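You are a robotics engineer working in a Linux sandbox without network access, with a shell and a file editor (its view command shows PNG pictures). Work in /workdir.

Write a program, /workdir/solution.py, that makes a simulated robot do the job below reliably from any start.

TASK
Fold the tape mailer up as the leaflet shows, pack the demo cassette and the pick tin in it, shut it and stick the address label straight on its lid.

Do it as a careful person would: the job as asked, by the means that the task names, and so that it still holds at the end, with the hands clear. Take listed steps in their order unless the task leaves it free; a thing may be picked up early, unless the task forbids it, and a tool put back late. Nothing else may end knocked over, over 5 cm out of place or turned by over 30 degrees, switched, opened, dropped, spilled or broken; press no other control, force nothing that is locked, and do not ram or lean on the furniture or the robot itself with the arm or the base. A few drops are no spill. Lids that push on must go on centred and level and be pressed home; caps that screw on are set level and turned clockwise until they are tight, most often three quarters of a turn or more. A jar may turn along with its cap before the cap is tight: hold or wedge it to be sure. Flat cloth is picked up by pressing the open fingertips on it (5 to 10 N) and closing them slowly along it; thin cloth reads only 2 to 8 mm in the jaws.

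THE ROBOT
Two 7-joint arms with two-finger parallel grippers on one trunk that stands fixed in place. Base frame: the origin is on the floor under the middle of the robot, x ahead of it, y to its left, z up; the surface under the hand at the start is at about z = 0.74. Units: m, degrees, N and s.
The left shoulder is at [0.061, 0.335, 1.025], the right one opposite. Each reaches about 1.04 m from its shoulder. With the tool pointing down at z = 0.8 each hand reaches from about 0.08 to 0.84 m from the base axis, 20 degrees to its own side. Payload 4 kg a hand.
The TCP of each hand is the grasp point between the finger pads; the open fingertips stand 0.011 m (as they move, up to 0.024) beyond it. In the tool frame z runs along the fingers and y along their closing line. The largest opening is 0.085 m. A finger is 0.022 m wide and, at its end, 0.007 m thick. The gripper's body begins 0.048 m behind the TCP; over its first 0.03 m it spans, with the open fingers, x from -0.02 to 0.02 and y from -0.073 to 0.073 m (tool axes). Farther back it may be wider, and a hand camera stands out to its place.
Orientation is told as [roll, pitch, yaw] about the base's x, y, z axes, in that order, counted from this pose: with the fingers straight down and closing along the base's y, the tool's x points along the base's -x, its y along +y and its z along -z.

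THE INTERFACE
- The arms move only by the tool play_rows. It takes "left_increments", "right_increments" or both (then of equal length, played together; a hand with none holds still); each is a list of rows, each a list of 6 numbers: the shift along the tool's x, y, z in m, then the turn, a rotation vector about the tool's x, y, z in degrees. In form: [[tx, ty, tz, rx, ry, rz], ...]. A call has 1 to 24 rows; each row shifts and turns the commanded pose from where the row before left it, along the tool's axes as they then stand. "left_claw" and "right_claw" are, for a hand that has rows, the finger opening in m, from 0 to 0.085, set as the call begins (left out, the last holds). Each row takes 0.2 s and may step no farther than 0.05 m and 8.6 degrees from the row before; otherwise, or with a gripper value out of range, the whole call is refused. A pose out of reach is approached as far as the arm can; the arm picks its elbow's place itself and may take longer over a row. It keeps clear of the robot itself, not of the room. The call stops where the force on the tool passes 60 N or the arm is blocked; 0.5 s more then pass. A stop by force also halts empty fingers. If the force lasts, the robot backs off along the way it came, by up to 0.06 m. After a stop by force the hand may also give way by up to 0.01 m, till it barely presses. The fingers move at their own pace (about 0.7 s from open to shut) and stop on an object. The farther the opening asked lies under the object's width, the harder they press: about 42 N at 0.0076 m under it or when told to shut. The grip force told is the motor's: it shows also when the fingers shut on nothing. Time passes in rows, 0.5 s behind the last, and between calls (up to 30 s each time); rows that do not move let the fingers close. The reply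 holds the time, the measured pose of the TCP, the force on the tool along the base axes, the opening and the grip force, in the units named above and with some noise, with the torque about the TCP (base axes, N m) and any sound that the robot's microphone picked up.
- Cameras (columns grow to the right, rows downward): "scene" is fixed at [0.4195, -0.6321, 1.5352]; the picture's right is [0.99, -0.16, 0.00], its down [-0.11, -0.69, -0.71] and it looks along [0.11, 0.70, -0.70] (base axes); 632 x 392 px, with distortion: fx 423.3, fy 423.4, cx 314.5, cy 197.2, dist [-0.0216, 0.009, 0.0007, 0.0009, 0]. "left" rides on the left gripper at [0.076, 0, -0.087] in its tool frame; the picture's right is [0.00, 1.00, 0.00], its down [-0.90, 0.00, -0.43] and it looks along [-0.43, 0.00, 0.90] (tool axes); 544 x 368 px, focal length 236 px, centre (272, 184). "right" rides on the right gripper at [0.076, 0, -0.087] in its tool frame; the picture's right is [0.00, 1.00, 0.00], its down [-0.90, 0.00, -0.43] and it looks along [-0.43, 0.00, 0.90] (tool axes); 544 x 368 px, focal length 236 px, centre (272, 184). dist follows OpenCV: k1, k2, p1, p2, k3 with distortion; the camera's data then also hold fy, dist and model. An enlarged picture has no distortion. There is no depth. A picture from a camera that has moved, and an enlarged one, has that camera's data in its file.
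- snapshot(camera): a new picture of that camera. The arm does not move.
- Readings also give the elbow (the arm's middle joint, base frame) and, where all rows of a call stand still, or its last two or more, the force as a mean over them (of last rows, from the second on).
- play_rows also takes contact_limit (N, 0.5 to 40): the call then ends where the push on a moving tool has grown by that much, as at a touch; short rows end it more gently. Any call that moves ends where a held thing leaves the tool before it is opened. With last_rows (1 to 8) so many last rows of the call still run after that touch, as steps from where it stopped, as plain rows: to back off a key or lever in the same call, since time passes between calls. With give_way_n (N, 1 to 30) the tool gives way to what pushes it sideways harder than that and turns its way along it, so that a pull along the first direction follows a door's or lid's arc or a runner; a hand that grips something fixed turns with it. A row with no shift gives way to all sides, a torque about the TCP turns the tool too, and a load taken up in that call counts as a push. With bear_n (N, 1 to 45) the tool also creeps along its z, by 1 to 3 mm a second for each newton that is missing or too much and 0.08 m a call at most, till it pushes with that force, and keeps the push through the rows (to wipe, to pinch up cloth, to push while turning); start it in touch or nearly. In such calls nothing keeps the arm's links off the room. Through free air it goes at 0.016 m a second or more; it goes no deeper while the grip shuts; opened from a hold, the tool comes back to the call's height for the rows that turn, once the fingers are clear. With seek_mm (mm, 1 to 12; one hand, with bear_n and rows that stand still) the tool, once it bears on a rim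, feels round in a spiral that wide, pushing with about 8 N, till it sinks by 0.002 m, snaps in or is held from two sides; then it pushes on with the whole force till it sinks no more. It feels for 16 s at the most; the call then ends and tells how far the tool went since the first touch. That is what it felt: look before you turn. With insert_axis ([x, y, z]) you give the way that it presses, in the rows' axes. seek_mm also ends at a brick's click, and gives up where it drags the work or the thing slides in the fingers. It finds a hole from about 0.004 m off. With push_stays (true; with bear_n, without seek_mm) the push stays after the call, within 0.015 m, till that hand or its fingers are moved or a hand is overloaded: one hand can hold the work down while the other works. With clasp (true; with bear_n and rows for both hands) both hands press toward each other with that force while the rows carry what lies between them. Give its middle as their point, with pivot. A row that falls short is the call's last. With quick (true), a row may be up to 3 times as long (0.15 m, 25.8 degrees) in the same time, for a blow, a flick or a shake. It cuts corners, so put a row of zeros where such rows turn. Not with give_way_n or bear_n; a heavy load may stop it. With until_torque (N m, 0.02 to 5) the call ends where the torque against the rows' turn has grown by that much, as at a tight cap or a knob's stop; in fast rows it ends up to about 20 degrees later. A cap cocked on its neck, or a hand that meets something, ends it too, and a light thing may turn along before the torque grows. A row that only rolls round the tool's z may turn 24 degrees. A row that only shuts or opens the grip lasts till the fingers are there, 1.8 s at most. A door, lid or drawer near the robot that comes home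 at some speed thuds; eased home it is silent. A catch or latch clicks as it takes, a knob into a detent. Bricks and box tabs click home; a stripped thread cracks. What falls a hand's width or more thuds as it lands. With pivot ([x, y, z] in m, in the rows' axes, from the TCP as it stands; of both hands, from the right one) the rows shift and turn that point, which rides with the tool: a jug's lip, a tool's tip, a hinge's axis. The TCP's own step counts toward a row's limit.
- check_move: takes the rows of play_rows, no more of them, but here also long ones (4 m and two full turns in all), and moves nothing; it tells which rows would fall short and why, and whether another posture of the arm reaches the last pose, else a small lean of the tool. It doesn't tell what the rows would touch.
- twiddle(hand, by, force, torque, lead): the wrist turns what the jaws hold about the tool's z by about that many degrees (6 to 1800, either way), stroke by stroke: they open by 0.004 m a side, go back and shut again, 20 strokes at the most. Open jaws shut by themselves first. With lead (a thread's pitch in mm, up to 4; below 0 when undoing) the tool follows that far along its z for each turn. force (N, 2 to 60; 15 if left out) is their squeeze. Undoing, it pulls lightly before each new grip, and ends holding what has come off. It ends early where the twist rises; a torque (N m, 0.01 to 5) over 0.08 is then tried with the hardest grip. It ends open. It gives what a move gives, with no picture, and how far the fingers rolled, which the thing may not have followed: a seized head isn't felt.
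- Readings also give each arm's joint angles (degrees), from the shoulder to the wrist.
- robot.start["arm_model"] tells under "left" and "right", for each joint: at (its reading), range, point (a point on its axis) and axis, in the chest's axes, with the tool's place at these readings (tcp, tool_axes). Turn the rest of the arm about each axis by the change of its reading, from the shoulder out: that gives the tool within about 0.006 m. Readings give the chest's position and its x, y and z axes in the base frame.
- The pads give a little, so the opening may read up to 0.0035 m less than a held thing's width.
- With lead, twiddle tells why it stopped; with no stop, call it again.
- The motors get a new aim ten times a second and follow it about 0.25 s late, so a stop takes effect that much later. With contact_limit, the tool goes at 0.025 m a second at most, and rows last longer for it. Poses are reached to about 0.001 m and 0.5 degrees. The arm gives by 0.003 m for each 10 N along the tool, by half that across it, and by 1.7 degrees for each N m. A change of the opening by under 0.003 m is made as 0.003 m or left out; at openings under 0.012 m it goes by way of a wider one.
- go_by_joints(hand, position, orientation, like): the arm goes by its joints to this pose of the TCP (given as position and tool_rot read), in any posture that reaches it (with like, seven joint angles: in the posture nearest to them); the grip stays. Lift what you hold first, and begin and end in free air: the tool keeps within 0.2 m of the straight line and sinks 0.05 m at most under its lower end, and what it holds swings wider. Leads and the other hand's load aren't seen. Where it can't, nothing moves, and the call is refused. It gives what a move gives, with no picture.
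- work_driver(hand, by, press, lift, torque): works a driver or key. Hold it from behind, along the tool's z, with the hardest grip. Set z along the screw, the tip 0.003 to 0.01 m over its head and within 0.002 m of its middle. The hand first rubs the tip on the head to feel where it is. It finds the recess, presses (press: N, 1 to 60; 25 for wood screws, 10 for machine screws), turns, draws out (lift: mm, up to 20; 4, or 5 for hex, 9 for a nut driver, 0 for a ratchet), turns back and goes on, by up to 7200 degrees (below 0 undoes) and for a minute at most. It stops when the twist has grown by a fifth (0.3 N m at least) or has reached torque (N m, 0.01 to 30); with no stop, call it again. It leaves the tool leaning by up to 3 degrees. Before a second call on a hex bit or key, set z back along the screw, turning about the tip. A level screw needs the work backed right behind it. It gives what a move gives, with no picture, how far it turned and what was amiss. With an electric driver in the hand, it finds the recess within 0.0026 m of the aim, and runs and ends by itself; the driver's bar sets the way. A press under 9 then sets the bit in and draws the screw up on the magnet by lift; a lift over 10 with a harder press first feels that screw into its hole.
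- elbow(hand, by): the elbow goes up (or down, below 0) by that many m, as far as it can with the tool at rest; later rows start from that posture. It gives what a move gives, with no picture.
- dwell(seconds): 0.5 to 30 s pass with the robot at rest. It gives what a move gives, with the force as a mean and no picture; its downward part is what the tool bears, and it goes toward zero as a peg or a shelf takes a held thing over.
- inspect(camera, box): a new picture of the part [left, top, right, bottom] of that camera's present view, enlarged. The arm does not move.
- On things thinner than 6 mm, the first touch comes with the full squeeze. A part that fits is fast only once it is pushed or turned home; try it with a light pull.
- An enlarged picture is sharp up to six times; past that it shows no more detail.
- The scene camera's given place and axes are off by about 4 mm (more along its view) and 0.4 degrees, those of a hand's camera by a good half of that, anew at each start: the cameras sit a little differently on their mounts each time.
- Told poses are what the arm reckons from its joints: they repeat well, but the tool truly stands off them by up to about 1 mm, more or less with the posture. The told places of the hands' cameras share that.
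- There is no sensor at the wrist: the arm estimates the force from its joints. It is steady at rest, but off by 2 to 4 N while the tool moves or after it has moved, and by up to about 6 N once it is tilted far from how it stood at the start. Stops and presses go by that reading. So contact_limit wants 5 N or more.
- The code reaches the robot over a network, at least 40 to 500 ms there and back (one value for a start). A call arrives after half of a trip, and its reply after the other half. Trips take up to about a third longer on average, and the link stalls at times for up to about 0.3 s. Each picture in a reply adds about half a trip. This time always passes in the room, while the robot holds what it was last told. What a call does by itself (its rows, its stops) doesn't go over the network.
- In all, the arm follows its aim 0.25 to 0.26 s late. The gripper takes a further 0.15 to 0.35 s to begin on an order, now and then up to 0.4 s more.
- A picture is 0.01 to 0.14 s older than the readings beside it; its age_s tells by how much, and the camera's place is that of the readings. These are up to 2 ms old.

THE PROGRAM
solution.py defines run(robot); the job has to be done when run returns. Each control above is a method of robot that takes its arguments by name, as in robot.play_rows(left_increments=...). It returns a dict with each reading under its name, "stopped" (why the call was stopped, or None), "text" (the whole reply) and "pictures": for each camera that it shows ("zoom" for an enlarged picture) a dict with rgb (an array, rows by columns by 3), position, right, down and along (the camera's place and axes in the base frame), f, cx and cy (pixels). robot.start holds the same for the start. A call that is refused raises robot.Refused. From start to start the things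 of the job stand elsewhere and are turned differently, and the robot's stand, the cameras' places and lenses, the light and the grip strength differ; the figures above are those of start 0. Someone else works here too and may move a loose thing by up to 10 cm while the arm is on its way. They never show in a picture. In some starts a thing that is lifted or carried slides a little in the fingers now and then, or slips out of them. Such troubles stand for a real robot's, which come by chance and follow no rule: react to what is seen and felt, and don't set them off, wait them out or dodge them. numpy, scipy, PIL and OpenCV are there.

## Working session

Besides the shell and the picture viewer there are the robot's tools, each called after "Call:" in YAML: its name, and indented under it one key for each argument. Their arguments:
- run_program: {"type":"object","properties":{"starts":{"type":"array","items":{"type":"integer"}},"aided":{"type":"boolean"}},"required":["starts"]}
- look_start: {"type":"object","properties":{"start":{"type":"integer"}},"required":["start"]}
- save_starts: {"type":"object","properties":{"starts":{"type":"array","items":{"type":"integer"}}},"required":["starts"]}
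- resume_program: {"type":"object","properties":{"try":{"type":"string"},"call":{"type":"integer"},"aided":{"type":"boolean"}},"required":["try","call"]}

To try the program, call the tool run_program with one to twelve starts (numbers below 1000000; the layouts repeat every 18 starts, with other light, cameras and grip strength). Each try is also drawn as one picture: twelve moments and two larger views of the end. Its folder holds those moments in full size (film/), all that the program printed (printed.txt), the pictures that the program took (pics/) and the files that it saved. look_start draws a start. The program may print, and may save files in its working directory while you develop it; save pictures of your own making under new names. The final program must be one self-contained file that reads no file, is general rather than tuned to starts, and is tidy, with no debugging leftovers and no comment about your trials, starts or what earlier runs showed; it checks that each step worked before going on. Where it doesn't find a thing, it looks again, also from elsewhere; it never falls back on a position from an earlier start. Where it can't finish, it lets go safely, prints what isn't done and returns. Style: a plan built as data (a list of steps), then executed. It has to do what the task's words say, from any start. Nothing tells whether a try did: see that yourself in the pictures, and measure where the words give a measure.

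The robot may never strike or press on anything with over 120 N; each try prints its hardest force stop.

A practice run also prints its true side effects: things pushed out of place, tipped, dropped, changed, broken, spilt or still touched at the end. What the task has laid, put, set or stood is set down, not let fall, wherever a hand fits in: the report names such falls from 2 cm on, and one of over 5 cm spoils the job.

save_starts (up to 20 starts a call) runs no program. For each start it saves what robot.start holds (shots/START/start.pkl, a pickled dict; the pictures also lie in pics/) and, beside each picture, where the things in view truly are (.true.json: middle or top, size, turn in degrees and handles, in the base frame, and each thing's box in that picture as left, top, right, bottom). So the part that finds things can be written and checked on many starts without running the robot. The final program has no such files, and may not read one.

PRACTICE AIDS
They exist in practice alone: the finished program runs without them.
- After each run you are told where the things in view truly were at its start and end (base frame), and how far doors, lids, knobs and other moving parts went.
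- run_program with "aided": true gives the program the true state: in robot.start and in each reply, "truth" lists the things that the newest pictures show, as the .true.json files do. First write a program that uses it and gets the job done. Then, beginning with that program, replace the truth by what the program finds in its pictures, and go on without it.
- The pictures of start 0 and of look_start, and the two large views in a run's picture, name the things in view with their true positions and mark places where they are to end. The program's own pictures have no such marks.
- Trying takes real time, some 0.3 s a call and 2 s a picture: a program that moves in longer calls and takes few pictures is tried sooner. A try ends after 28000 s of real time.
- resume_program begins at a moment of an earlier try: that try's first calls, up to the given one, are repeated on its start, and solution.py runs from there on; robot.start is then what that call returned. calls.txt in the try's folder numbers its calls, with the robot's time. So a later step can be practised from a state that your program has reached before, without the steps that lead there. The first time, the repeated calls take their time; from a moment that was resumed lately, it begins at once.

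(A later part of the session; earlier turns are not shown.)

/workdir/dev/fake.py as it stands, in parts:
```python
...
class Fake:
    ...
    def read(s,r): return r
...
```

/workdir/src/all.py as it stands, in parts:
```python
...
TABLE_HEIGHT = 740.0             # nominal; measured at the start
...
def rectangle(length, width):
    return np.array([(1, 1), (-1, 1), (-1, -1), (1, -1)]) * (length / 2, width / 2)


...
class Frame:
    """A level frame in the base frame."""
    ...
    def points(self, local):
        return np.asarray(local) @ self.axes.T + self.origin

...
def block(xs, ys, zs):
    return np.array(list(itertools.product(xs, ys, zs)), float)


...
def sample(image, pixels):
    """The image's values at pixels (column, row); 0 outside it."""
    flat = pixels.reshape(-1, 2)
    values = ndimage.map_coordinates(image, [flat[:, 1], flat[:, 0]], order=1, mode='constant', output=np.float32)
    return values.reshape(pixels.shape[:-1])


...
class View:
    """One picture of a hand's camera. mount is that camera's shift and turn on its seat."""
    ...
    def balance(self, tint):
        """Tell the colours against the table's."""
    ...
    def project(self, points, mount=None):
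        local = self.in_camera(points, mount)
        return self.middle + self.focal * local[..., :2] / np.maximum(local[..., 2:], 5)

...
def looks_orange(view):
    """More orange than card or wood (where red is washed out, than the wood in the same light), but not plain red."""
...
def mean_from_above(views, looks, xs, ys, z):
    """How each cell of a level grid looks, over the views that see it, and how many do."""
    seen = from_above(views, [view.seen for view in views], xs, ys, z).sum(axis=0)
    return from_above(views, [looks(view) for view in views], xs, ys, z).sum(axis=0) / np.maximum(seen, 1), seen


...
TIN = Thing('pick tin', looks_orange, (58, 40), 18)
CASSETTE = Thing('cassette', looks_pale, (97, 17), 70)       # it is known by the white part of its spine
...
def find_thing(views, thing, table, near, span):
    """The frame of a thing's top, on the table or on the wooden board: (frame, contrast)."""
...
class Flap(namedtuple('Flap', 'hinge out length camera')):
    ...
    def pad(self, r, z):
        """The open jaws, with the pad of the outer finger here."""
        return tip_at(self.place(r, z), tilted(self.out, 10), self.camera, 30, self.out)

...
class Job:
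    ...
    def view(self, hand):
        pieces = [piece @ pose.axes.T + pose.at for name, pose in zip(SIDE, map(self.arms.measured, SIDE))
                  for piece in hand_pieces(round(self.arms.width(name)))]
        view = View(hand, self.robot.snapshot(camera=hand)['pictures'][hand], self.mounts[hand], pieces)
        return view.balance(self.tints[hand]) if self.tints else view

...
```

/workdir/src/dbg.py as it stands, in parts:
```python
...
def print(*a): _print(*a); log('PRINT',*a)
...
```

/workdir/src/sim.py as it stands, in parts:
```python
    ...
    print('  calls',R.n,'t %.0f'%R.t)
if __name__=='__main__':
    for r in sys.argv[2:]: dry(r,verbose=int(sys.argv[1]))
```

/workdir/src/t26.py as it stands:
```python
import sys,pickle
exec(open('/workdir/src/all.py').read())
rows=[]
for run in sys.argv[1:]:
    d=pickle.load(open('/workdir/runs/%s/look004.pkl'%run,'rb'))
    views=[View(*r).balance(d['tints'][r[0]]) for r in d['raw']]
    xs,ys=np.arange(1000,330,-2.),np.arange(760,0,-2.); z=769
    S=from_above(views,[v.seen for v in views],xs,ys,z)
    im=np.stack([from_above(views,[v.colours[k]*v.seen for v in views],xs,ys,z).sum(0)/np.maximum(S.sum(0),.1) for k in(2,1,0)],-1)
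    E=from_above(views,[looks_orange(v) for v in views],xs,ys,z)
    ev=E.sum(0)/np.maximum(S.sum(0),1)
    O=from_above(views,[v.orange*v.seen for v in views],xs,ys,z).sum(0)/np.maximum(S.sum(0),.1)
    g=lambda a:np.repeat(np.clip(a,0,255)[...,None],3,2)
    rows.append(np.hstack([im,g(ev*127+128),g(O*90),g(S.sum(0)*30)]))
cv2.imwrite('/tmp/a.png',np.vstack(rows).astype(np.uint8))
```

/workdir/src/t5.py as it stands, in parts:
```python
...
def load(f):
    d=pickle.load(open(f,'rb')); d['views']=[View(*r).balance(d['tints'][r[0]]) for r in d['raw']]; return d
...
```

```bash
cd /workdir/src; cp all.py /workdir/dev/all_097.py; /workdir/dev/S 097 | sed 's/ left-tool//g' | tr '\n' ' ' | sed 's/== /\n/g' | cut -c1-1100
```

```text
097_start63 0@0 find-tin 0.24  [-159.7 -233.1 0.] -19.3 find-cassette 0.36  [39.7 -1.3 0.] 0.5 find-label 0.70  [-0.3 0.7 0.2] 0.2 1@15 <front=37/38> 2@37 3@55 >[640, 0, 98] <back=34 lid=-0/1 tuck=20/22> 4@93 <lid=2/1 tuck=26/26> 5@108 6@129 >[412, 108, 90] click <Louter=89/90> 7@185 | ELBOW {'hand': 'left', 'by': 0.15} [339. 181.8 1303.] [346.9 213. 1310.1] [0.2 0.2 0.] None !192 left hand out of reach, approached as far as the arm can: row 1 8@212 | ELBOW {'hand': 'left', 'by': 0.15} [346. 210.9 1309.] [346. 210.9 1309.] [0. 0. 0.] None !219 left hand out of reach, approached as far as the arm can: row 1 click <Router=90/90> 9@265 find-cassette 0.81  [6.8 -0.3 0.] 0.0 10@283 find-tin 0.25  [109.3 232.5 0.1] -3.9 find-tin 0.51  [2.4 2.2 0.1] 0.8 11@304 >[508, 36, 98] | ELBOW {'hand': 'right', 'by': 0.15} [353.1 -110. 1231.] [361.1 -126. 1236.2] [0. -0.1 0.] None !323 right hand out of reach, approached as far as the arm can: row 1 <Lwing=85/85> 12@339 | ELBOW {'hand': 'left', 'by': 0.15} [360.1 189. 1285.1] [360.1 189. 1285.1] [0.1 0. 0.] None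 !346 left hand out of reach, approached
097_start64 0@0 find-tin 0.44  [-0.4 0.5 -0.1] -1.0 find-cassette 0.60  [5.7 -0.2 0.1] -0.5 find-label 0.71  [0.2 0.2 -0.6] 0.5 1@15 <front=37/38> 2@37 3@55 >[736, 132, 90] COST2.1 <back=34 lid=-1/1 tuck=23/21> 4@93 >[556, 120, 106] <back=32> <lid=2/1 tuck=25/26> 5@116 6@137 click <Louter=89/90> 7@186 >[544, 192, 90] | ELBOW {'hand': 'left', 'by': 0.15} [416.9 227.1 1220.9] [419. 244.1 1228.] [0.2 0.1 0.] None !205 left hand out of reach, approached as far as the arm can: row 1 8@225 >[520, -36, 90] COST2.1 | ELBOW {'hand': 'left', 'by': 0.15} [394.9 140.8 1196.] [394.9 140.8 1196.] [0. 0. 0.] None !244 left hand out of reach, approached as far as the arm can: row 1 click <Router=90/90> 9@289 >[544, 168, 90] find-cassette 0.84  [5.9 -0.4 -0.1] -0.4 10@319 find-tin 0.69  [0.7 -0.3 -0.] -0.4 11@336 >[544, 12, 90] <Lwing=87/85> 12@370 | ELBOW {'hand': 'left', 'by': 0.15} [378.1 158.2 1241.] [378.1 158.2 1241.] [0. 0. 0.] None !377 left hand out of reach, approached as far as the arm can: row 1 <Rwing=89/86> 13@393 <tuck=63/64 Rwing=90/86> 14@415 <lid=89 tuck=87> 15@438 find-label 0.87  
097_start69 0@0 find-tin 0.53  [-1.8 0.1 0.3] -0.1 find-cassette 0.57  [2.9 0.6 0.2] -0.4 find-label 0.72  [1. 0.9 0.5] -0.4 1@15 COST2.5 <front=38/38> 2@37 COST2.5 3@55 >[664, -24, 98] <back=34 lid=0/1 tuck=21/22> 4@93 <lid=2/1 tuck=24/25> 5@108 >[448, -12, 90] 6@137 click <Louter=88/90> 7@184 >[448, 36, 90] 8@222 click <Router=90/90> 9@272 find-cassette 0.85  [3. 0.2 0.3] -0.3 10@290 find-tin 0.81  [-1.8 1.3 0.3] -0.2 11@307 >[520, -12, 98] <Lwing=82/86> 12@341 <Lwing=82/86 Rwing=87/86> 13@363 <tuck=63/63 Lwing=82/86> 14@385 <lid=88 tuck=88 Lwing=82/89> 15@410 find-label 0.88  [1.2 1. 0.9] -0.5 <Louter=87/90 Lwing=82/89> | PRINT The mailer is folded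, packed, shut and labelled. | END call 438 real 1803 
097_start71 0@0 find-tin 0.50  [-0.4 -0.1 0.1] 0.9 find-cassette 0.64  [-5.8 0.5 0.2] 0.2 find-label 0.74  [-0. 0.4 -0.] -0.0 1@15 <front=38/38> 2@37 3@55 >[700, 60, 90] <back=34 lid=-0/1 tuck=20/21> 4@93 <lid=2/1 tuck=24/25> 5@108 >[484, 60, 90] 6@137 click <Louter=88/90> 7@185 | ELBOW {'hand': 'left', 'by': 0.15} [367. 142.1 1243.] [381.1 188.9 1257.1] [0.2 0. 0.] None !192 left hand out of reach, approached as far as the arm can: row 1 8@212 >[496, 72, 74] click <Router=89/90> 9@272 >[508, 36, 98] find-cassette 0.83  [-5.6 0.9 0.2] 0.3 10@302 find-tin 0.74  [0.5 0.9 0.2] 0.6 11@319 <Lwing=88/86> 12@341 <Rwing=88/86> 13@363 <tuck=64/64 Rwing=88/86> 14@385 <lid=89 tuck=87> 15@408 find-label 0.89  [-0.1 0.3 0.9] 0.1 | PRINT The mailer is folded, packed, shut and labelled. | END call 436 real 1707 
097_start72 0@0 find-tin 0.59  [1.4 1.2 0.7] -0.1 find-cassette 0.64  [-4.4 0.9 0.6] 0.4 find-label 0.71  [0.1 1.5 0.9] -0.3 1@15 COST1.5 <front=37/38> 2@37 COST1.4 3@55 >[664, -12, 98] <back=33 lid=-1/1 tuck=23/22> 4@93 <lid=3/1 tuck=25/26> 5@108 >[424, 96, 90] 6@137 click <Louter=89/90> 7@188 | ELBOW {'hand': 'left', 'by': 0.15} [315.9 62.2 1225.] [332.1 133.9 1279.9] [0. 0. 0.1] None !195 left hand out of reach, approached as far as the arm can: row 1 8@215 | ELBOW {'hand': 'left', 'by': 0.15} [319.9 74.9 1234.8] [337.1 150. 1284.9] [0.1 0. 0.] None !222 left hand out of reach, approached as far as the arm can: row 1 click <Router=89/90> 9@268 find-cassette 0.86  [-4.6 0.1 0.7] 0.1 10@286 find-tin 0.81  [1.5 0.5 0.8] 0.2 11@303 >[508, 36, 98] <Lwing=85/84> 12@337 | ELBOW {'hand': 'left', 'by': 0.15} [316. 44.2 1197.1] [321. 66.9 1224.1] [0. -0.1 0.] None !344 left hand out of reach, approached as far as the arm can: row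 1 <Rwing=86/85> 13@360 <tuck=63/64 Lwing=87/84> 14@382 <lid=87 tuck=89 Rwing=86/89> 15@407 find-label 0.88  [0.3 1.2 0.5] -0.3 <Rwing=86/89> | PRINT The mailer is 
097_start77 0@0 find-tin 0.44  [-0.8 -1.2 0.2] 1.2 find-cassette 0.62  [-6.4 -0.3 0.2] 0.1 find-label 0.62  [0.6 0.8 -0.1] 0.2 1@15 COST2.5 <front=38/37> 2@37 COST3.0 3@55 >[652, 120, 90] <back=34 lid=-2/1 tuck=25/23> 4@94 <lid=1/1 tuck=27/26> 5@109 >[400, 60, 82] 6@138 click <Louter=89/90> 7@185 >[400, 192, 90] | ELBOW {'hand': 'left', 'by': 0.15} [342.1 146. 1277.] [353.1 281.1 1322.1] [0.3 0.1 0.1] None !204 left hand out of reach, approached as far as the arm can: row 1 8@224 >[412, 144, 82] click <Router=90/90> 9@289 find-cassette 0.78  [-5.9 0.1 0.2] 0.1 10@308 find-tin 0.69  [0. 0.5 0.3] 0.5 11@325 | ELBOW {'hand': 'right', 'by': 0.15} [276. -71. 1277.] [295. -94.2 1283.] [-0.4 -0.2 0.1] None !332 right hand out of reach, approached as far as the arm can: row 1 <Lwing=89/86> 12@348 >[448, 120, 106] <Lwing=89/86> <Lwing=89/86 Rwing=87/85> 13@382 <tuck=63/63 Lwing=88/85 Rwing=88/85> 14@404 <lid=89 tuck=87> 15@429 find-label 0.89  [0.4 1.1 0.3] 0.4 COST2.4 | PRINT The mailer is folded, packed, shut and labelled. | END call 457 real 1784 
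097_start78 0@0 find-tin 0.53  [-0.1 -0.2 -0.3] -0.5 find-cassette 0.66  [-4.1 0.2 -0.2] 0.0 find-label 0.70  [1.3 -0.3 -0.1] -0.2 1@15 COST2.9 <front=40/38> 2@37 COST2.9 3@55 >[712, 132, 90] <back=35 lid=-2/1 tuck=25/22> 4@102 <lid=1/1 tuck=25/25> 5@117 >[472, 12, 90] 6@146 click <Louter=90/90> 7@194 >[484, 132, 90] | ELBOW {'hand': 'left', 'by': 0.15} [375.9 169. 1250.9] [383.1 209. 1266.] [0.1 0.1 0.1] None !213 left hand out of reach, approached as far as the arm can: row 1 8@233 >[508, 108, 66] click <Router=91/90> 9@297 >[496, 60, 90] find-cassette 0.82  [-4.8 0.7 0.8] 0.2 10@327 find-tin 0.79  [1.2 1. 0.8] 0.5 11@344 <Lwing=84/84> 12@366 <Rwing=89/86> 13@388 >[508, 36, 106] <Rwing=89/85> <tuck=63/64 Rwing=90/85> 14@422 <lid=90 tuck=88 Lwing=86/89> 15@447 find-label 0.88  [1.5 -0.3 -0.] 0.1 <Lwing=86/89> | PRINT The mailer is folded, packed, shut and labelled. | END call 475 real 1953 
097_start80 0@0 find-tin 0.37  [-2.4 3.4 0.3] -0.6 find-cassette 0.51  [4.9 -0.9 0.2] -1.1 find-label 0.65  [-0.3 0.3 0.2] 0.2 1@15 <front=38/37> 2@37 3@55 >[736, -60, 90] COST0.9 <back=34 lid=-0/1 tuck=22/22> 4@102 >[556, 108, 106] <back=34> <lid=2/1 tuck=25/25> 5@125 6@146 click <Louter=89/90> 7@193 | ELBOW {'hand': 'left', 'by': 0.15} [402. 194.1 1228.] [409. 241.1 1243.] [-0.1 -0.2 0.1] None !200 left hand out of reach, approached as far as the arm can: row 1 8@220 >[508, -24, 90] COST1.9 click <Router=91/90> 9@284 >[544, 144, 90] find-cassette 0.81  [5.5 -1.1 0.4] -0.5 10@314 find-tin 0.65  [0.9 0.4 0.5] -0.6 <tuck=16/19> 11@331 >[556, -24, 98] | ELBOW {'hand': 'right', 'by': 0.15} [386.1 -144. 1214.] [390.9 -159.1 1219.] [-0.1 -0.2 0.] None !350 right hand out of reach, approached as far as the arm can: row 1 <Lwing=86/86> 12@366 <Rwing=89/86> 13@388 <lid=-3/-0 tuck=64/64 Rwing=89/86>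 14@410 <lid=89 tuck=87> 15@435 find-label 0.87  [-0.4 -0.4 0.4] 0.4 | PRINT The mailer is folded, packed, shut and labelled. | END call 463 real 2034 
097_start84 0@0 find-tin 0.47  [-1.2 1.9 0.1] -0.2 find-cassette 0.68  [4.9 -0.2 0.] 0.4 find-label 0.73  [-0.1 -0.6 0.2] -0.2 1@15 COST1.5 <front=39/39> 2@37 COST0.6 3@55 >[628, -36, 82] <back=34 lid=-1/1 tuck=21/21> 4@94 <lid=2/1 tuck=26/26> 5@109 >[604, -204, 98] <q0.67 > 6@138 >[544, -72, 114] click <Louter=89/90> 7@196 >[412, 72, 90] | ELBOW {'hand': 'left', 'by': 0.15} [342.9 184.8 1300.2] [342.9 184.8 1300.2] [0. 0. 0.] None !215 left hand out of reach, approached as far as the arm can: row 1 8@235 | ELBOW {'hand': 'left', 'by': 0.15} [345.9 191. 1301.1] [345.9 191. 1301.1] [0. 0. 0.] None !242 left hand out of reach, approached as far as the arm can: row 1 click <Router=90/90> 9@284 >[460, -12, 90] find-cassette 0.83  [4.7 -0.6 0.1] 0.3 10@314 find-tin 0.76  [-0.5 0.6 0.2] 0.5 11@331 <Lwing=85/84> 12@353 <Rwing=87/86> 13@375 >[568, -72, 106] <tuck=64/64 Rwing=89/86> 14@409 <lid=89 tuck=87 Lwing=86/89> 15@434 find-label 0.89  [-0.4 -0.3 0.6] -0.2 !439 right hand out of reach, approached as far as the arm can: row 2 (row 2: joint 4 at its end (1 is at the shoulder); short <Lwin
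097_start85 0@0 find-tin 0.41  [-0.5 -1.5 0.6] -0.0 find-cassette 0.57  [-4.9 -1.2 0.5] 0.3 find-label 0.76  [-0.4 0.7 0.6] -0.2 1@15 COST3.5 <front=38/38> 2@37 COST1.0 3@55 >[712, 72, 90] <back=33 lid=-0/1 tuck=24/22> 4@94 <lid=1/1 tuck=25/25> 5@109 >[484, -36, 82] <q0.69 > COST0.7 6@138 >[460, -48, 90] COST1.3 click <q0.65 tuck=29/23 Louter=89/90> 7@187 >[496, 96, 74] <q0.69 > COST0.6 | ELBOW {'hand': 'left', 'by': 0.15} [382. 144. 1222.1] [399. 201.2 1237.9] [0.1 -0.1 0.1] None !206 left hand out of reach, approached as far as the arm can: row 1 8@226 click <Router=91/90> 9@278 >[496, 24, 90] find-cassette 0.79  [-4.7 -0.6 0.5] -0.2 10@308 find-tin 0.76  [1.2 0.3 0.6] -0.2 11@325 <Lwing=87/86> 12@347 <Rwing=90/85> 13@369 >[496, -36, 98] <Rwing=91/85> <tuck=63/63 Rwing=91/85> 14@403 <lid=90 tuck=86> 15@428 find-label 0.88  [-0.4 0.6 1.3] -0.2 | PRINT The mailer is folded, packed, shut and labelled. | END call 456 real 1977 
097_start100 0@0 find-tin 0.44  [-1.8 -0.1 0.3] -1.0 find-cassette 0.58  [4.6 -0.9 0.2] -0.3 find-label 0.72  [-1.1 -0.1 -0.3] 0.3 1@15 <front=37/37> 2@37 3@55 >[736, 132, 90] COST2.1 <back=33 lid=-1/1 tuck=23/23> 4@93 >[556, 120, 106] <back=33> <lid=1/2 tuck=27/27> 5@116 6@137 click <Louter=89/90> 7@183 >[544, 192, 90] | ELBOW {'hand': 'left', 'by': 0.15} [418.1 226. 1220.1] [421. 278.9 1234.1] [0.2 0.2 0.] None !202 left hand out of reach, approached as far as the arm can: row 1 8@222 >[520, -36, 90] COST1.9 click <Router=90/90> 9@285 >[544, 168, 90] find-cassette 0.84  [5.3 -1. 0.4] -0.5 10@315 find-tin 0.80  [0.1 -0.6 0.4] -0.3 11@332 >[544, 12, 90] | ELBOW {'hand': 'right', 'by': 0.15} [379.1 -150.9 1233.1] [379.1 -150.9 1233.1] [0.1 0.1 0.] None !351 right hand out of reach, approached as far as the arm can: row 1 <Lwing=85/85> 12@367 <Rwing=86/84>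 13@389 <tuck=63/64 Rwing=87/84> 14@411 <lid=88 tuck=88 Lwing=86/89> 15@434 find-label 0.87  [-1.2 -0.5 0.5] 0.5 COST2.9 <Lwing=86/89> | PRINT The mailer is folded, packed, shut and labelled. | END call 462 real 1855 
097_start103 0@0 find-tin 0.40  [-2.3 -0.6 0.2] 0.6 find-cassette 0.64  [-6.3 -0.4 0.2] 0.2 find-label 0.79  [-0.8 0.3 -0.3] -0.0 1@15 COST3.1 <front=38/37> 2@37 COST1.1 3@55 >[724, 72, 90] <back=34 lid=-0/1 tuck=23/22> 4@94 <lid=2/1 tuck=25/25> 5@109 >[484, -36, 82] COST0.7 <back=72> 6@138 >[484, 24, 98] <back=72> COST1.2 click <Louter=89/90> 7@193 >[496, 96, 74] | ELBOW {'hand': 'left', 'by': 0.15} [380. 135.9 1217.] [394.1 182.2 1233.8] [0.1 0. 0.] None !212 left hand out of reach, approached as far as the arm can: row 1 8@232 | ELBOW {'hand': 'left', 'by': 0.15} [395.1 188. 1236.1] [395.1 188. 1236.1] [0. 0. 0.] None !239 left hand out of reach, approached as far as the arm can: row 1 click <Router=90/90> 9@284 >[496, 24, 90] find-cassette 0.85  [-6.1 -0.4 0.2] 0.0 10@314 find-tin 0.64  [-0.8 0.4 0.2] -0.2 11@331 <Lwing=88/86> 12@353 <Lwing=88/85 Rwing=88/85> 13@375 >[496, -36, 98] <Lwing=89/85 Rwing=89/85> <tuck=64/64 Lwing=89/85 Rwing=89/85> 14@409 <lid=90 tuck=88> 15@434 find-label 0.88  [-1.1 0.4 0.5] 0.0 | PRINT The mailer is folded, packed, shut and labelled. | END call 462
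```

```bash
cd /workdir/src; sed -i "s/    views=\[View(\*r).balance(d\['tints'\]\[r\[0\]\]) for r in d\['raw'\]\]/    mt=pickle.load(open('\/workdir\/runs\/%s\/state01.pkl'%run,'rb'))['mounts']; views=[View(r[0],r[1],mt[r[0]],r[3]).balance(d['tints'][r[0]]) for r in d['raw']]/" t26.py; python3 t26.py 097_start63; cp /tmp/a.png /tmp/b.png; python3 - <<'EOF'
import pickle,cv2,numpy as np
exec(open('all.py').read())
d=pickle.load(open('/workdir/runs/097_start63/look004.pkl','rb'))
views=[View(*r).balance(d['tints'][r[0]]) for r in d['raw']]
p=np.array([587,300,769.]); crops=[]
for v,r in zip(views,d['raw']):
    px=v.project(p)
    if sample(v.seen,px[None])[0]>.5:
        pts=v.project(Frame(*p,9).points(block((-20,20),(-13,13),[0]))); bd=v.project(Frame(*p-(0,0,18),9).points(block((-45,45),(-13,13),[0])))
        print(v.hand,np.round([np.median(sample(c,pts)) for c in v.colours]),'warm %.2f orange %.2f'%(np.median(sample(v.warm,pts)),np.median(sample(v.orange,pts))),'looks %.1f'%np.median(sample(looks_orange(v),pts)),'| board',np.round([np.median(sample(c,bd)) for c in v.colours]),'warm %.2f orange %.2f'%(np.median(sample(v.warm,bd)),np.median(sample(v.orange,bd))))
        crops.append(cv2.resize(cv2.getRectSubPix(r[1]['rgb'],(125,125),tuple(map(float,px))),None,fx=2,fy=2)[:,:,::-1])
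b=cv2.imread('/tmp/b.png'); c=np.hstack(crops); c=np.pad(c,((0,0),(0,max(0,b.shape[1]-c.shape[1])),(0,0)))[:,:b.shape[1]]
cv2.imwrite('/tmp/a.png',np.vstack([b,c])); print(d['tints'])
EOF
```

```text
left [257. 196. 134.] warm 1.11 orange 1.06 looks 0.8 | board [255. 239. 183.] warm 0.58 orange 0.31
left [257. 221. 158.] warm 0.82 orange 0.61 looks -1.0 | board [257. 257. 208.] warm 0.38 orange 0.07
left [257. 228. 166.] warm 0.74 orange 0.48 looks -1.0 | board [128. 128. 101.] warm 0.11 orange 0.03
left [257. 199. 143.] warm 0.99 orange 0.95 looks 0.2 | board [248. 230. 179.] warm 0.47 orange 0.34
left [257. 233. 168.] warm 0.72 orange 0.42 looks -1.0 | board [128. 128. 106.] warm 0.09 orange 0.03
right [256. 186. 122.] warm 1.20 orange 1.22 looks 1.0 | board [257. 226. 168.] warm 0.69 orange 0.51
{'left': array([-0.01221466,  0.00459337], dtype=float32), 'right': array([0.01682043, 0.02554679], dtype=float32)}
```

View /tmp/a.png

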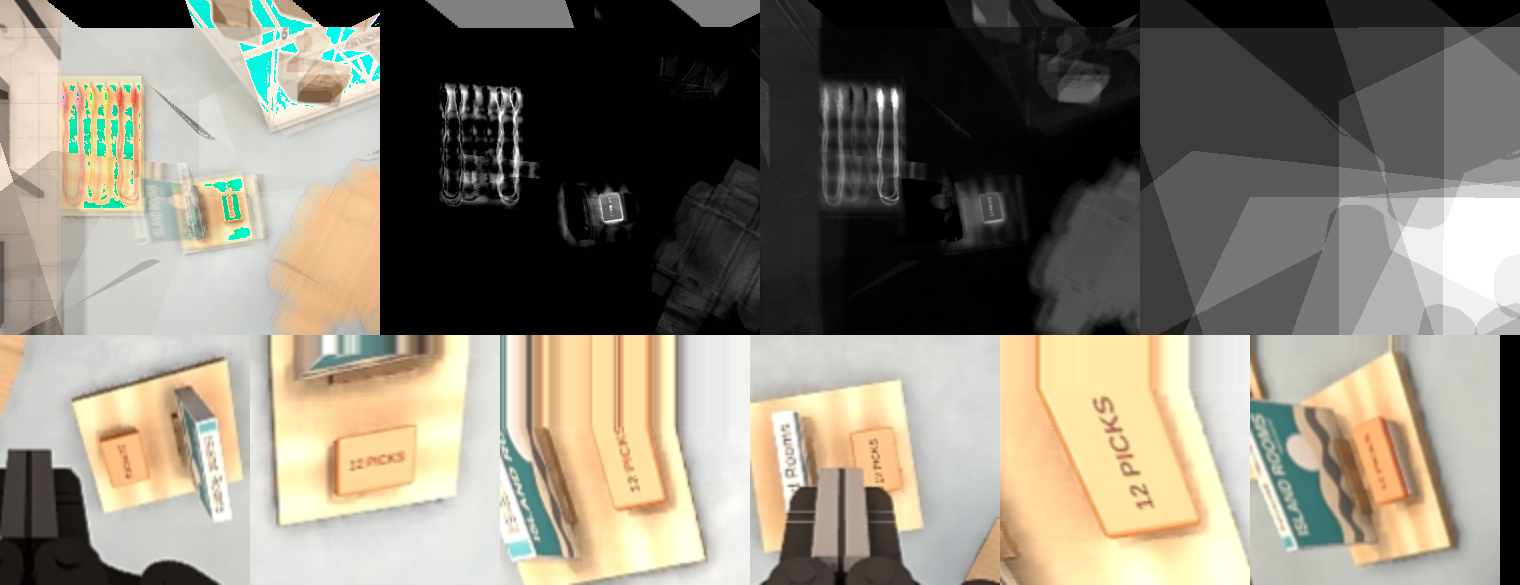

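```bash
cd /workdir/src; cat > t27.py <<'EOF'
# teal peak in saved surveys
import sys,pickle,os
exec(open('/workdir/src/all.py').read())
run=sys.argv[1]; d=pickle.load(open(run+'/look004.pkl','rb'))
if not os.path.exists(run+'/state01.pkl'): sys.exit()
mt=pickle.load(open(run+'/state01.pkl','rb'))['mounts']; views=[View(r[0],r[1],mt[r[0]],r[3]).balance(d['tints'][r[0]]) for r in d['raw']]
t=d['truth'].get('demo cassette'); table=d['values'][2]
if not t: sys.exit()
def teal(v): return (np.clip(np.minimum(-v.orange-.7,-v.warm*2.2-.5)/.3,0,1)*v.seen).astype(np.float32)
xs,ys=np.arange(250,950,3.),np.arange(-600,620,3.); near=np.hypot(*np.meshgrid(xs-t['centre'][0]*1000,ys-t['centre'][1]*1000,indexing='ij'))
o=run[14:]
ev,S=mean_from_above(views,teal,xs,ys,table+62); m=ndimage.gaussian_filter(ev*np.minimum(S,3)/3,6)
k=np.unravel_index(np.where(near>110,m,-9).argmax(),m.shape); top=np.unravel_index(m.argmax(),m.shape)
o+=' d%.0f %.2f vs %.2f (%d %d)'%(near[top],m[near<50].max(),m[k],xs[k[0]],ys[k[1]])
c,a=find_thing(views,CASSETTE,table,(xs[top[0]],ys[top[1]]),70); o+=' cas %.2f e%.0f'%(a,np.linalg.norm(c.origin[:2]-np.array(t['centre'][:2])*1000))
n,b=find_thing(views,TIN,table,c.origin,100); tt=d['truth'].get('pick tin'); o+=' tin %.2f e%.0f'%(b,np.linalg.norm(n.origin[:2]-np.array(tt['centre'][:2])*1000) if tt else -1)
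print(o)
EOF
ls -d /workdir/runs/0{84,89,92,94,97}_* | xargs -P 4 -n 1 python3 t27.py 2>&1 | sort | paste - -
```

```text
084_start38 d1011 0.20 vs 0.22 (280 -489) cas 0.01 e1044 tin 0.05 e1014	084_start41 d947 0.13 vs 0.24 (295 -492) cas 0.01 e862 tin 0.05 e974
084_start44 d33 0.21 vs 0.01 (799 -522) cas 0.60 e5 tin 0.20 e8	084_start49 d27 0.23 vs 0.01 (772 -546) cas 0.56 e6 tin 0.42 e5
089_start36 d24 0.37 vs 0.25 (295 -522) cas 0.59 e5 tin 0.56 e1	089_start37 d39 0.17 vs 0.00 (481 156) cas 0.69 e6 tin 0.53 e1
089_start39 d21 0.18 vs 0.00 (625 321) cas 0.59 e5 tin 0.44 e1	089_start40 d36 0.13 vs 0.01 (634 -600) cas 0.73 e5 tin 0.51 e1
089_start42 d951 0.08 vs 0.27 (412 -576) cas 0.05 e895 tin 0.07 e814	089_start43 d919 0.07 vs 0.24 (298 -498) cas 0.01 e857 tin 0.06 e936
092_start45 d1006 0.24 vs 0.28 (304 -600) cas 0.14 e1064 tin 0.13 e1121	092_start46 d1061 0.10 vs 0.25 (430 -552) cas 0.03 e969 tin 0.07 e909
092_start47 d993 0.19 vs 0.23 (382 -600) cas 0.05 e932 tin 0.05 e1033	092_start48 d25 0.20 vs 0.00 (274 -600) cas 0.69 e5 tin 0.51 e3
092_start50 d27 0.10 vs 0.00 (619 390) cas 0.66 e7 tin 0.51 e4	092_start51 d27 0.33 vs 0.00 (409 432) cas 0.57 e5 tin 0.59 e1
092_start52 d974 0.03 vs 0.24 (289 -552) cas 0.01 e911 tin 0.05 e950	092_start53 d1036 0.06 vs 0.13 (388 -600) cas 0.01 e953 tin 0.08 e901
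092_start54 d23 0.33 vs 0.25 (295 -531) cas 0.63 e5 tin 0.53 e1	092_start57 d24 0.19 vs 0.00 (631 -570) cas 0.56 e5 tin 0.41 e3
092_start60 d917 0.07 vs 0.25 (421 -543) cas 0.02 e820 tin 0.07 e799	092_start61 d925 0.07 vs 0.25 (298 -504) cas 0.08 e963 tin 0.07 e938
094_start46 d1058 0.09 vs 0.24 (430 -549) cas 0.02 e969 tin 0.06 e905	094_start52 d977 0.04 vs 0.25 (289 -555) cas 0.02 e935 tin 0.02 e1021
094_start53 d1037 0.05 vs 0.05 (385 -600) cas 0.01 e956 tin 0.05 e1025	094_start55 d39 0.16 vs 0.00 (472 159) cas 0.69 e5 tin 0.42 e3
094_start56 d23 0.24 vs 0.24 (250 -519) cas 0.72 e6 tin 0.57 e1	094_start58 d34 0.14 vs 0.01 (628 -570) cas 0.72 e5 tin 0.54 e0
094_start59 d948 0.11 vs 0.24 (292 -492) cas 0.04 e886 tin 0.05 e1040	094_start60 d920 0.07 vs 0.26 (421 -546) cas 0.02 e858 tin 0.05 e792
094_start61 d922 0.07 vs 0.24 (298 -501) cas 0.07 e958 tin 0.07 e936	094_start62 d30 0.23 vs 0.02 (922 -573) cas 0.60 e6 tin 0.46 e2
094_start66 d28 0.20 vs 0.05 (280 -600) cas 0.70 e7 tin 0.53 e3	094_start67 d27 0.22 vs 0.02 (775 -510) cas 0.59 e5 tin 0.45 e2
097_start100 d1052 0.12 vs 0.22 (430 -543) cas 0.01 e1010 tin 0.05 e1079	097_start103 d27 0.22 vs 0.01 (772 -498) cas 0.64 e6 tin 0.40 e2
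097_start63 d1007 0.27 vs 0.30 (301 -600) cas 0.04 e1065 tin 0.16 e1068	097_start64 d1055 0.09 vs 0.22 (427 -546) cas 0.02 e1034 tin 0.05 e1077
097_start69 d28 0.40 vs 0.00 (688 -498) cas 0.57 e3 tin 0.53 e2	097_start71 d28 0.06 vs 0.03 (907 -561) cas 0.64 e6 tin 0.49 e1
097_start72 d23 0.30 vs 0.26 (292 -537) cas 0.64 e5 tin 0.59 e2	097_start77 d949 0.15 vs 0.22 (289 -492) cas 0.03 e912 tin 0.06 e1010
097_start78 d932 0.09 vs 0.24 (418 -558) cas 0.02 e865 tin 0.07 e808	097_start80 d34 0.21 vs 0.02 (925 -576) cas 0.51 e5 tin 0.37 e4
097_start84 d25 0.21 vs 0.00 (616 -504) cas 0.68 e5 tin 0.47 e2	097_start85 d21 0.25 vs 0.00 (610 387) cas 0.56 e5 tin 0.41 e2
```

```bash
cd /workdir/src; cat > t22.py <<'EOF'
# margins of the tin in saved surveys
import sys,pickle,glob,os
exec(open('/workdir/src/all.py').read())
def maps(ev,size,cell=3):
    out=[]
    radius=int(np.hypot(*size)/2/cell)+5
    for yaw in range(0,180,12):
        inside=np.zeros((2*radius+1,)*2,np.uint8); c=rectangle(*size)@Frame(0,0,0,yaw).axes[:2,:2].T/cell+radius
        cv2.fillConvexPoly(inside,np.round(c[:,::-1]*8).astype(np.int32),1,shift=3); ring=ndimage.binary_dilation(inside,iterations=4)&(inside==0)
        out.append(cv2.filter2D(ev,-1,(inside/inside.sum()-ring/ring.sum()).astype(np.float32)/2))
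    return np.max(out,0)
def local(view,more=.25,soft=.15,mm=150):
    wooden=((view.warm>.25)&(view.seen>0)).astype(np.float32); n=int(view.focal*mm/(view.centre[2]-TABLE_HEIGHT))
    wood=cv2.blur(np.minimum(view.orange,1.1)*wooden,(n,n))/(cv2.blur(wooden,(n,n))+1e-3)
    share=np.clip((view.colours[0]-215)/30,0,1)
    least=1.3+share*(np.clip(wood+more,.4,1.3)-1.3)
    beyond=np.minimum((view.orange-least)/soft,(view.warm-.65*view.orange)/.08)
    return (np.clip(beyond,-1,1)*view.seen).astype(np.float32)
if __name__=='__main__':
  run=sys.argv[1]; d=pickle.load(open(run+'/look004.pkl','rb'))
  mt=pickle.load(open(run+'/state01.pkl','rb'))['mounts']; views=[View(r[0],r[1],mt[r[0]],r[3]).balance(d['tints'][r[0]]) for r in d['raw']]; o=run[14:].replace('_start','/')
  t=d['truth'].get('pick tin')
  if t:
    xs,ys=np.arange(80,1120,3.),np.arange(-520,620,3.); near=np.hypot(*np.meshgrid(xs-t['centre'][0]*1000,ys-t['centre'][1]*1000,indexing='ij')); z=769
    for lk in(looks_orange,local,lambda v:local(v,.15,.1)):
        ev,S=mean_from_above(views,lk,xs,ys,z); ev[S<.9]=-1
        m=maps(ev,TIN.size); o+=' | %.2f %.2f'%(m[near<12].max(),m[near>50].max())
    print(o,flush=True)
EOF
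ls -d /workdir/runs/0{84,89,92,94,97}_* | xargs -P 4 -n 1 python3 t22.py 2>&1 | sort -k3 | paste - - -
```

```text
097/63 | 0.31 0.29 | 0.35 0.28 | 0.32 0.32	084/44 | 0.47 0.29 | 0.63 0.30 | 0.67 0.36	092/46 | 0.53 0.26 | 0.65 0.27 | 0.64 0.32
094/46 | 0.54 0.26 | 0.67 0.27 | 0.66 0.33	094/55 | 0.59 0.29 | 0.74 0.26 | 0.75 0.33	097/80 | 0.59 0.35 | 0.69 0.37 | 0.68 0.40
084/49 | 0.60 0.27 | 0.63 0.35 | 0.60 0.39	097/103 | 0.64 0.25 | 0.65 0.24 | 0.64 0.27	097/85 | 0.64 0.29 | 0.64 0.24 | 0.64 0.25
094/67 | 0.66 0.24 | 0.66 0.24 | 0.67 0.24	092/57 | 0.66 0.25 | 0.68 0.25 | 0.68 0.26	097/84 | 0.66 0.43 | 0.69 0.47 | 0.71 0.57
089/39 | 0.67 0.22 | 0.67 0.22 | 0.67 0.22	092/48 | 0.69 0.30 | 0.70 0.30 | 0.70 0.33	092/47 | 0.71 0.23 | 0.72 0.23 | 0.72 0.25
094/66 | 0.71 0.27 | 0.71 0.26 | 0.71 0.28	094/62 | 0.72 0.31 | 0.76 0.28 | 0.75 0.31	097/77 | 0.73 0.24 | 0.75 0.25 | 0.76 0.25
097/100 | 0.76 0.25 | 0.77 0.25 | 0.77 0.25	097/69 | 0.78 0.25 | 0.83 0.23 | 0.81 0.26	089/40 | 0.79 0.22 | 0.81 0.22 | 0.81 0.22
092/50 | 0.79 0.24 | 0.81 0.22 | 0.81 0.23	097/64 | 0.79 0.26 | 0.79 0.26 | 0.79 0.26	094/59 | 0.79 0.27 | 0.81 0.27 | 0.81 0.27
094/58 | 0.80 0.23 | 0.81 0.21 | 0.80 0.22	084/41 | 0.80 0.25 | 0.81 0.25 | 0.81 0.25	097/71 | 0.80 0.25 | 0.82 0.25 | 0.82 0.25
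092/51 | 0.80 0.28 | 0.80 0.25 | 0.80 0.29	097/72 | 0.81 0.25 | 0.82 0.24 | 0.81 0.26	092/54 | 0.81 0.28 | 0.82 0.28 | 0.83 0.28
094/53 | 0.82 0.24 | 0.83 0.24 | 0.83 0.24	092/53 | 0.82 0.24 | 0.83 0.25 | 0.83 0.26	089/37 | 0.83 0.25 | 0.84 0.25 | 0.85 0.25
089/36 | 0.83 0.26 | 0.84 0.25 | 0.83 0.25	094/52 | 0.83 0.26 | 0.84 0.25 | 0.84 0.26	084/38 | 0.83 0.26 | 0.85 0.24 | 0.85 0.25
097/78 | 0.83 0.34 | 0.85 0.35 | 0.85 0.35	092/45 | 0.84 0.23 | 0.84 0.24 | 0.83 0.24	092/52 | 0.84 0.26 | 0.85 0.26 | 0.85 0.26
094/56 | 0.84 0.27 | 0.86 0.27 | 0.86 0.27	089/42 | 0.84 0.28 | 0.85 0.30 | 0.85 0.34	094/60 | 0.84 0.34 | 0.84 0.36 | 0.84 0.41
092/60 | 0.84 0.34 | 0.84 0.36 | 0.84 0.42	092/61 | 0.85 0.21 | 0.85 0.20 | 0.85 0.20	089/43 | 0.85 0.25 | 0.87 0.25 | 0.88 0.25
094/61 | 0.85 0.26 | 0.85 0.25 | 0.85 0.23		
```

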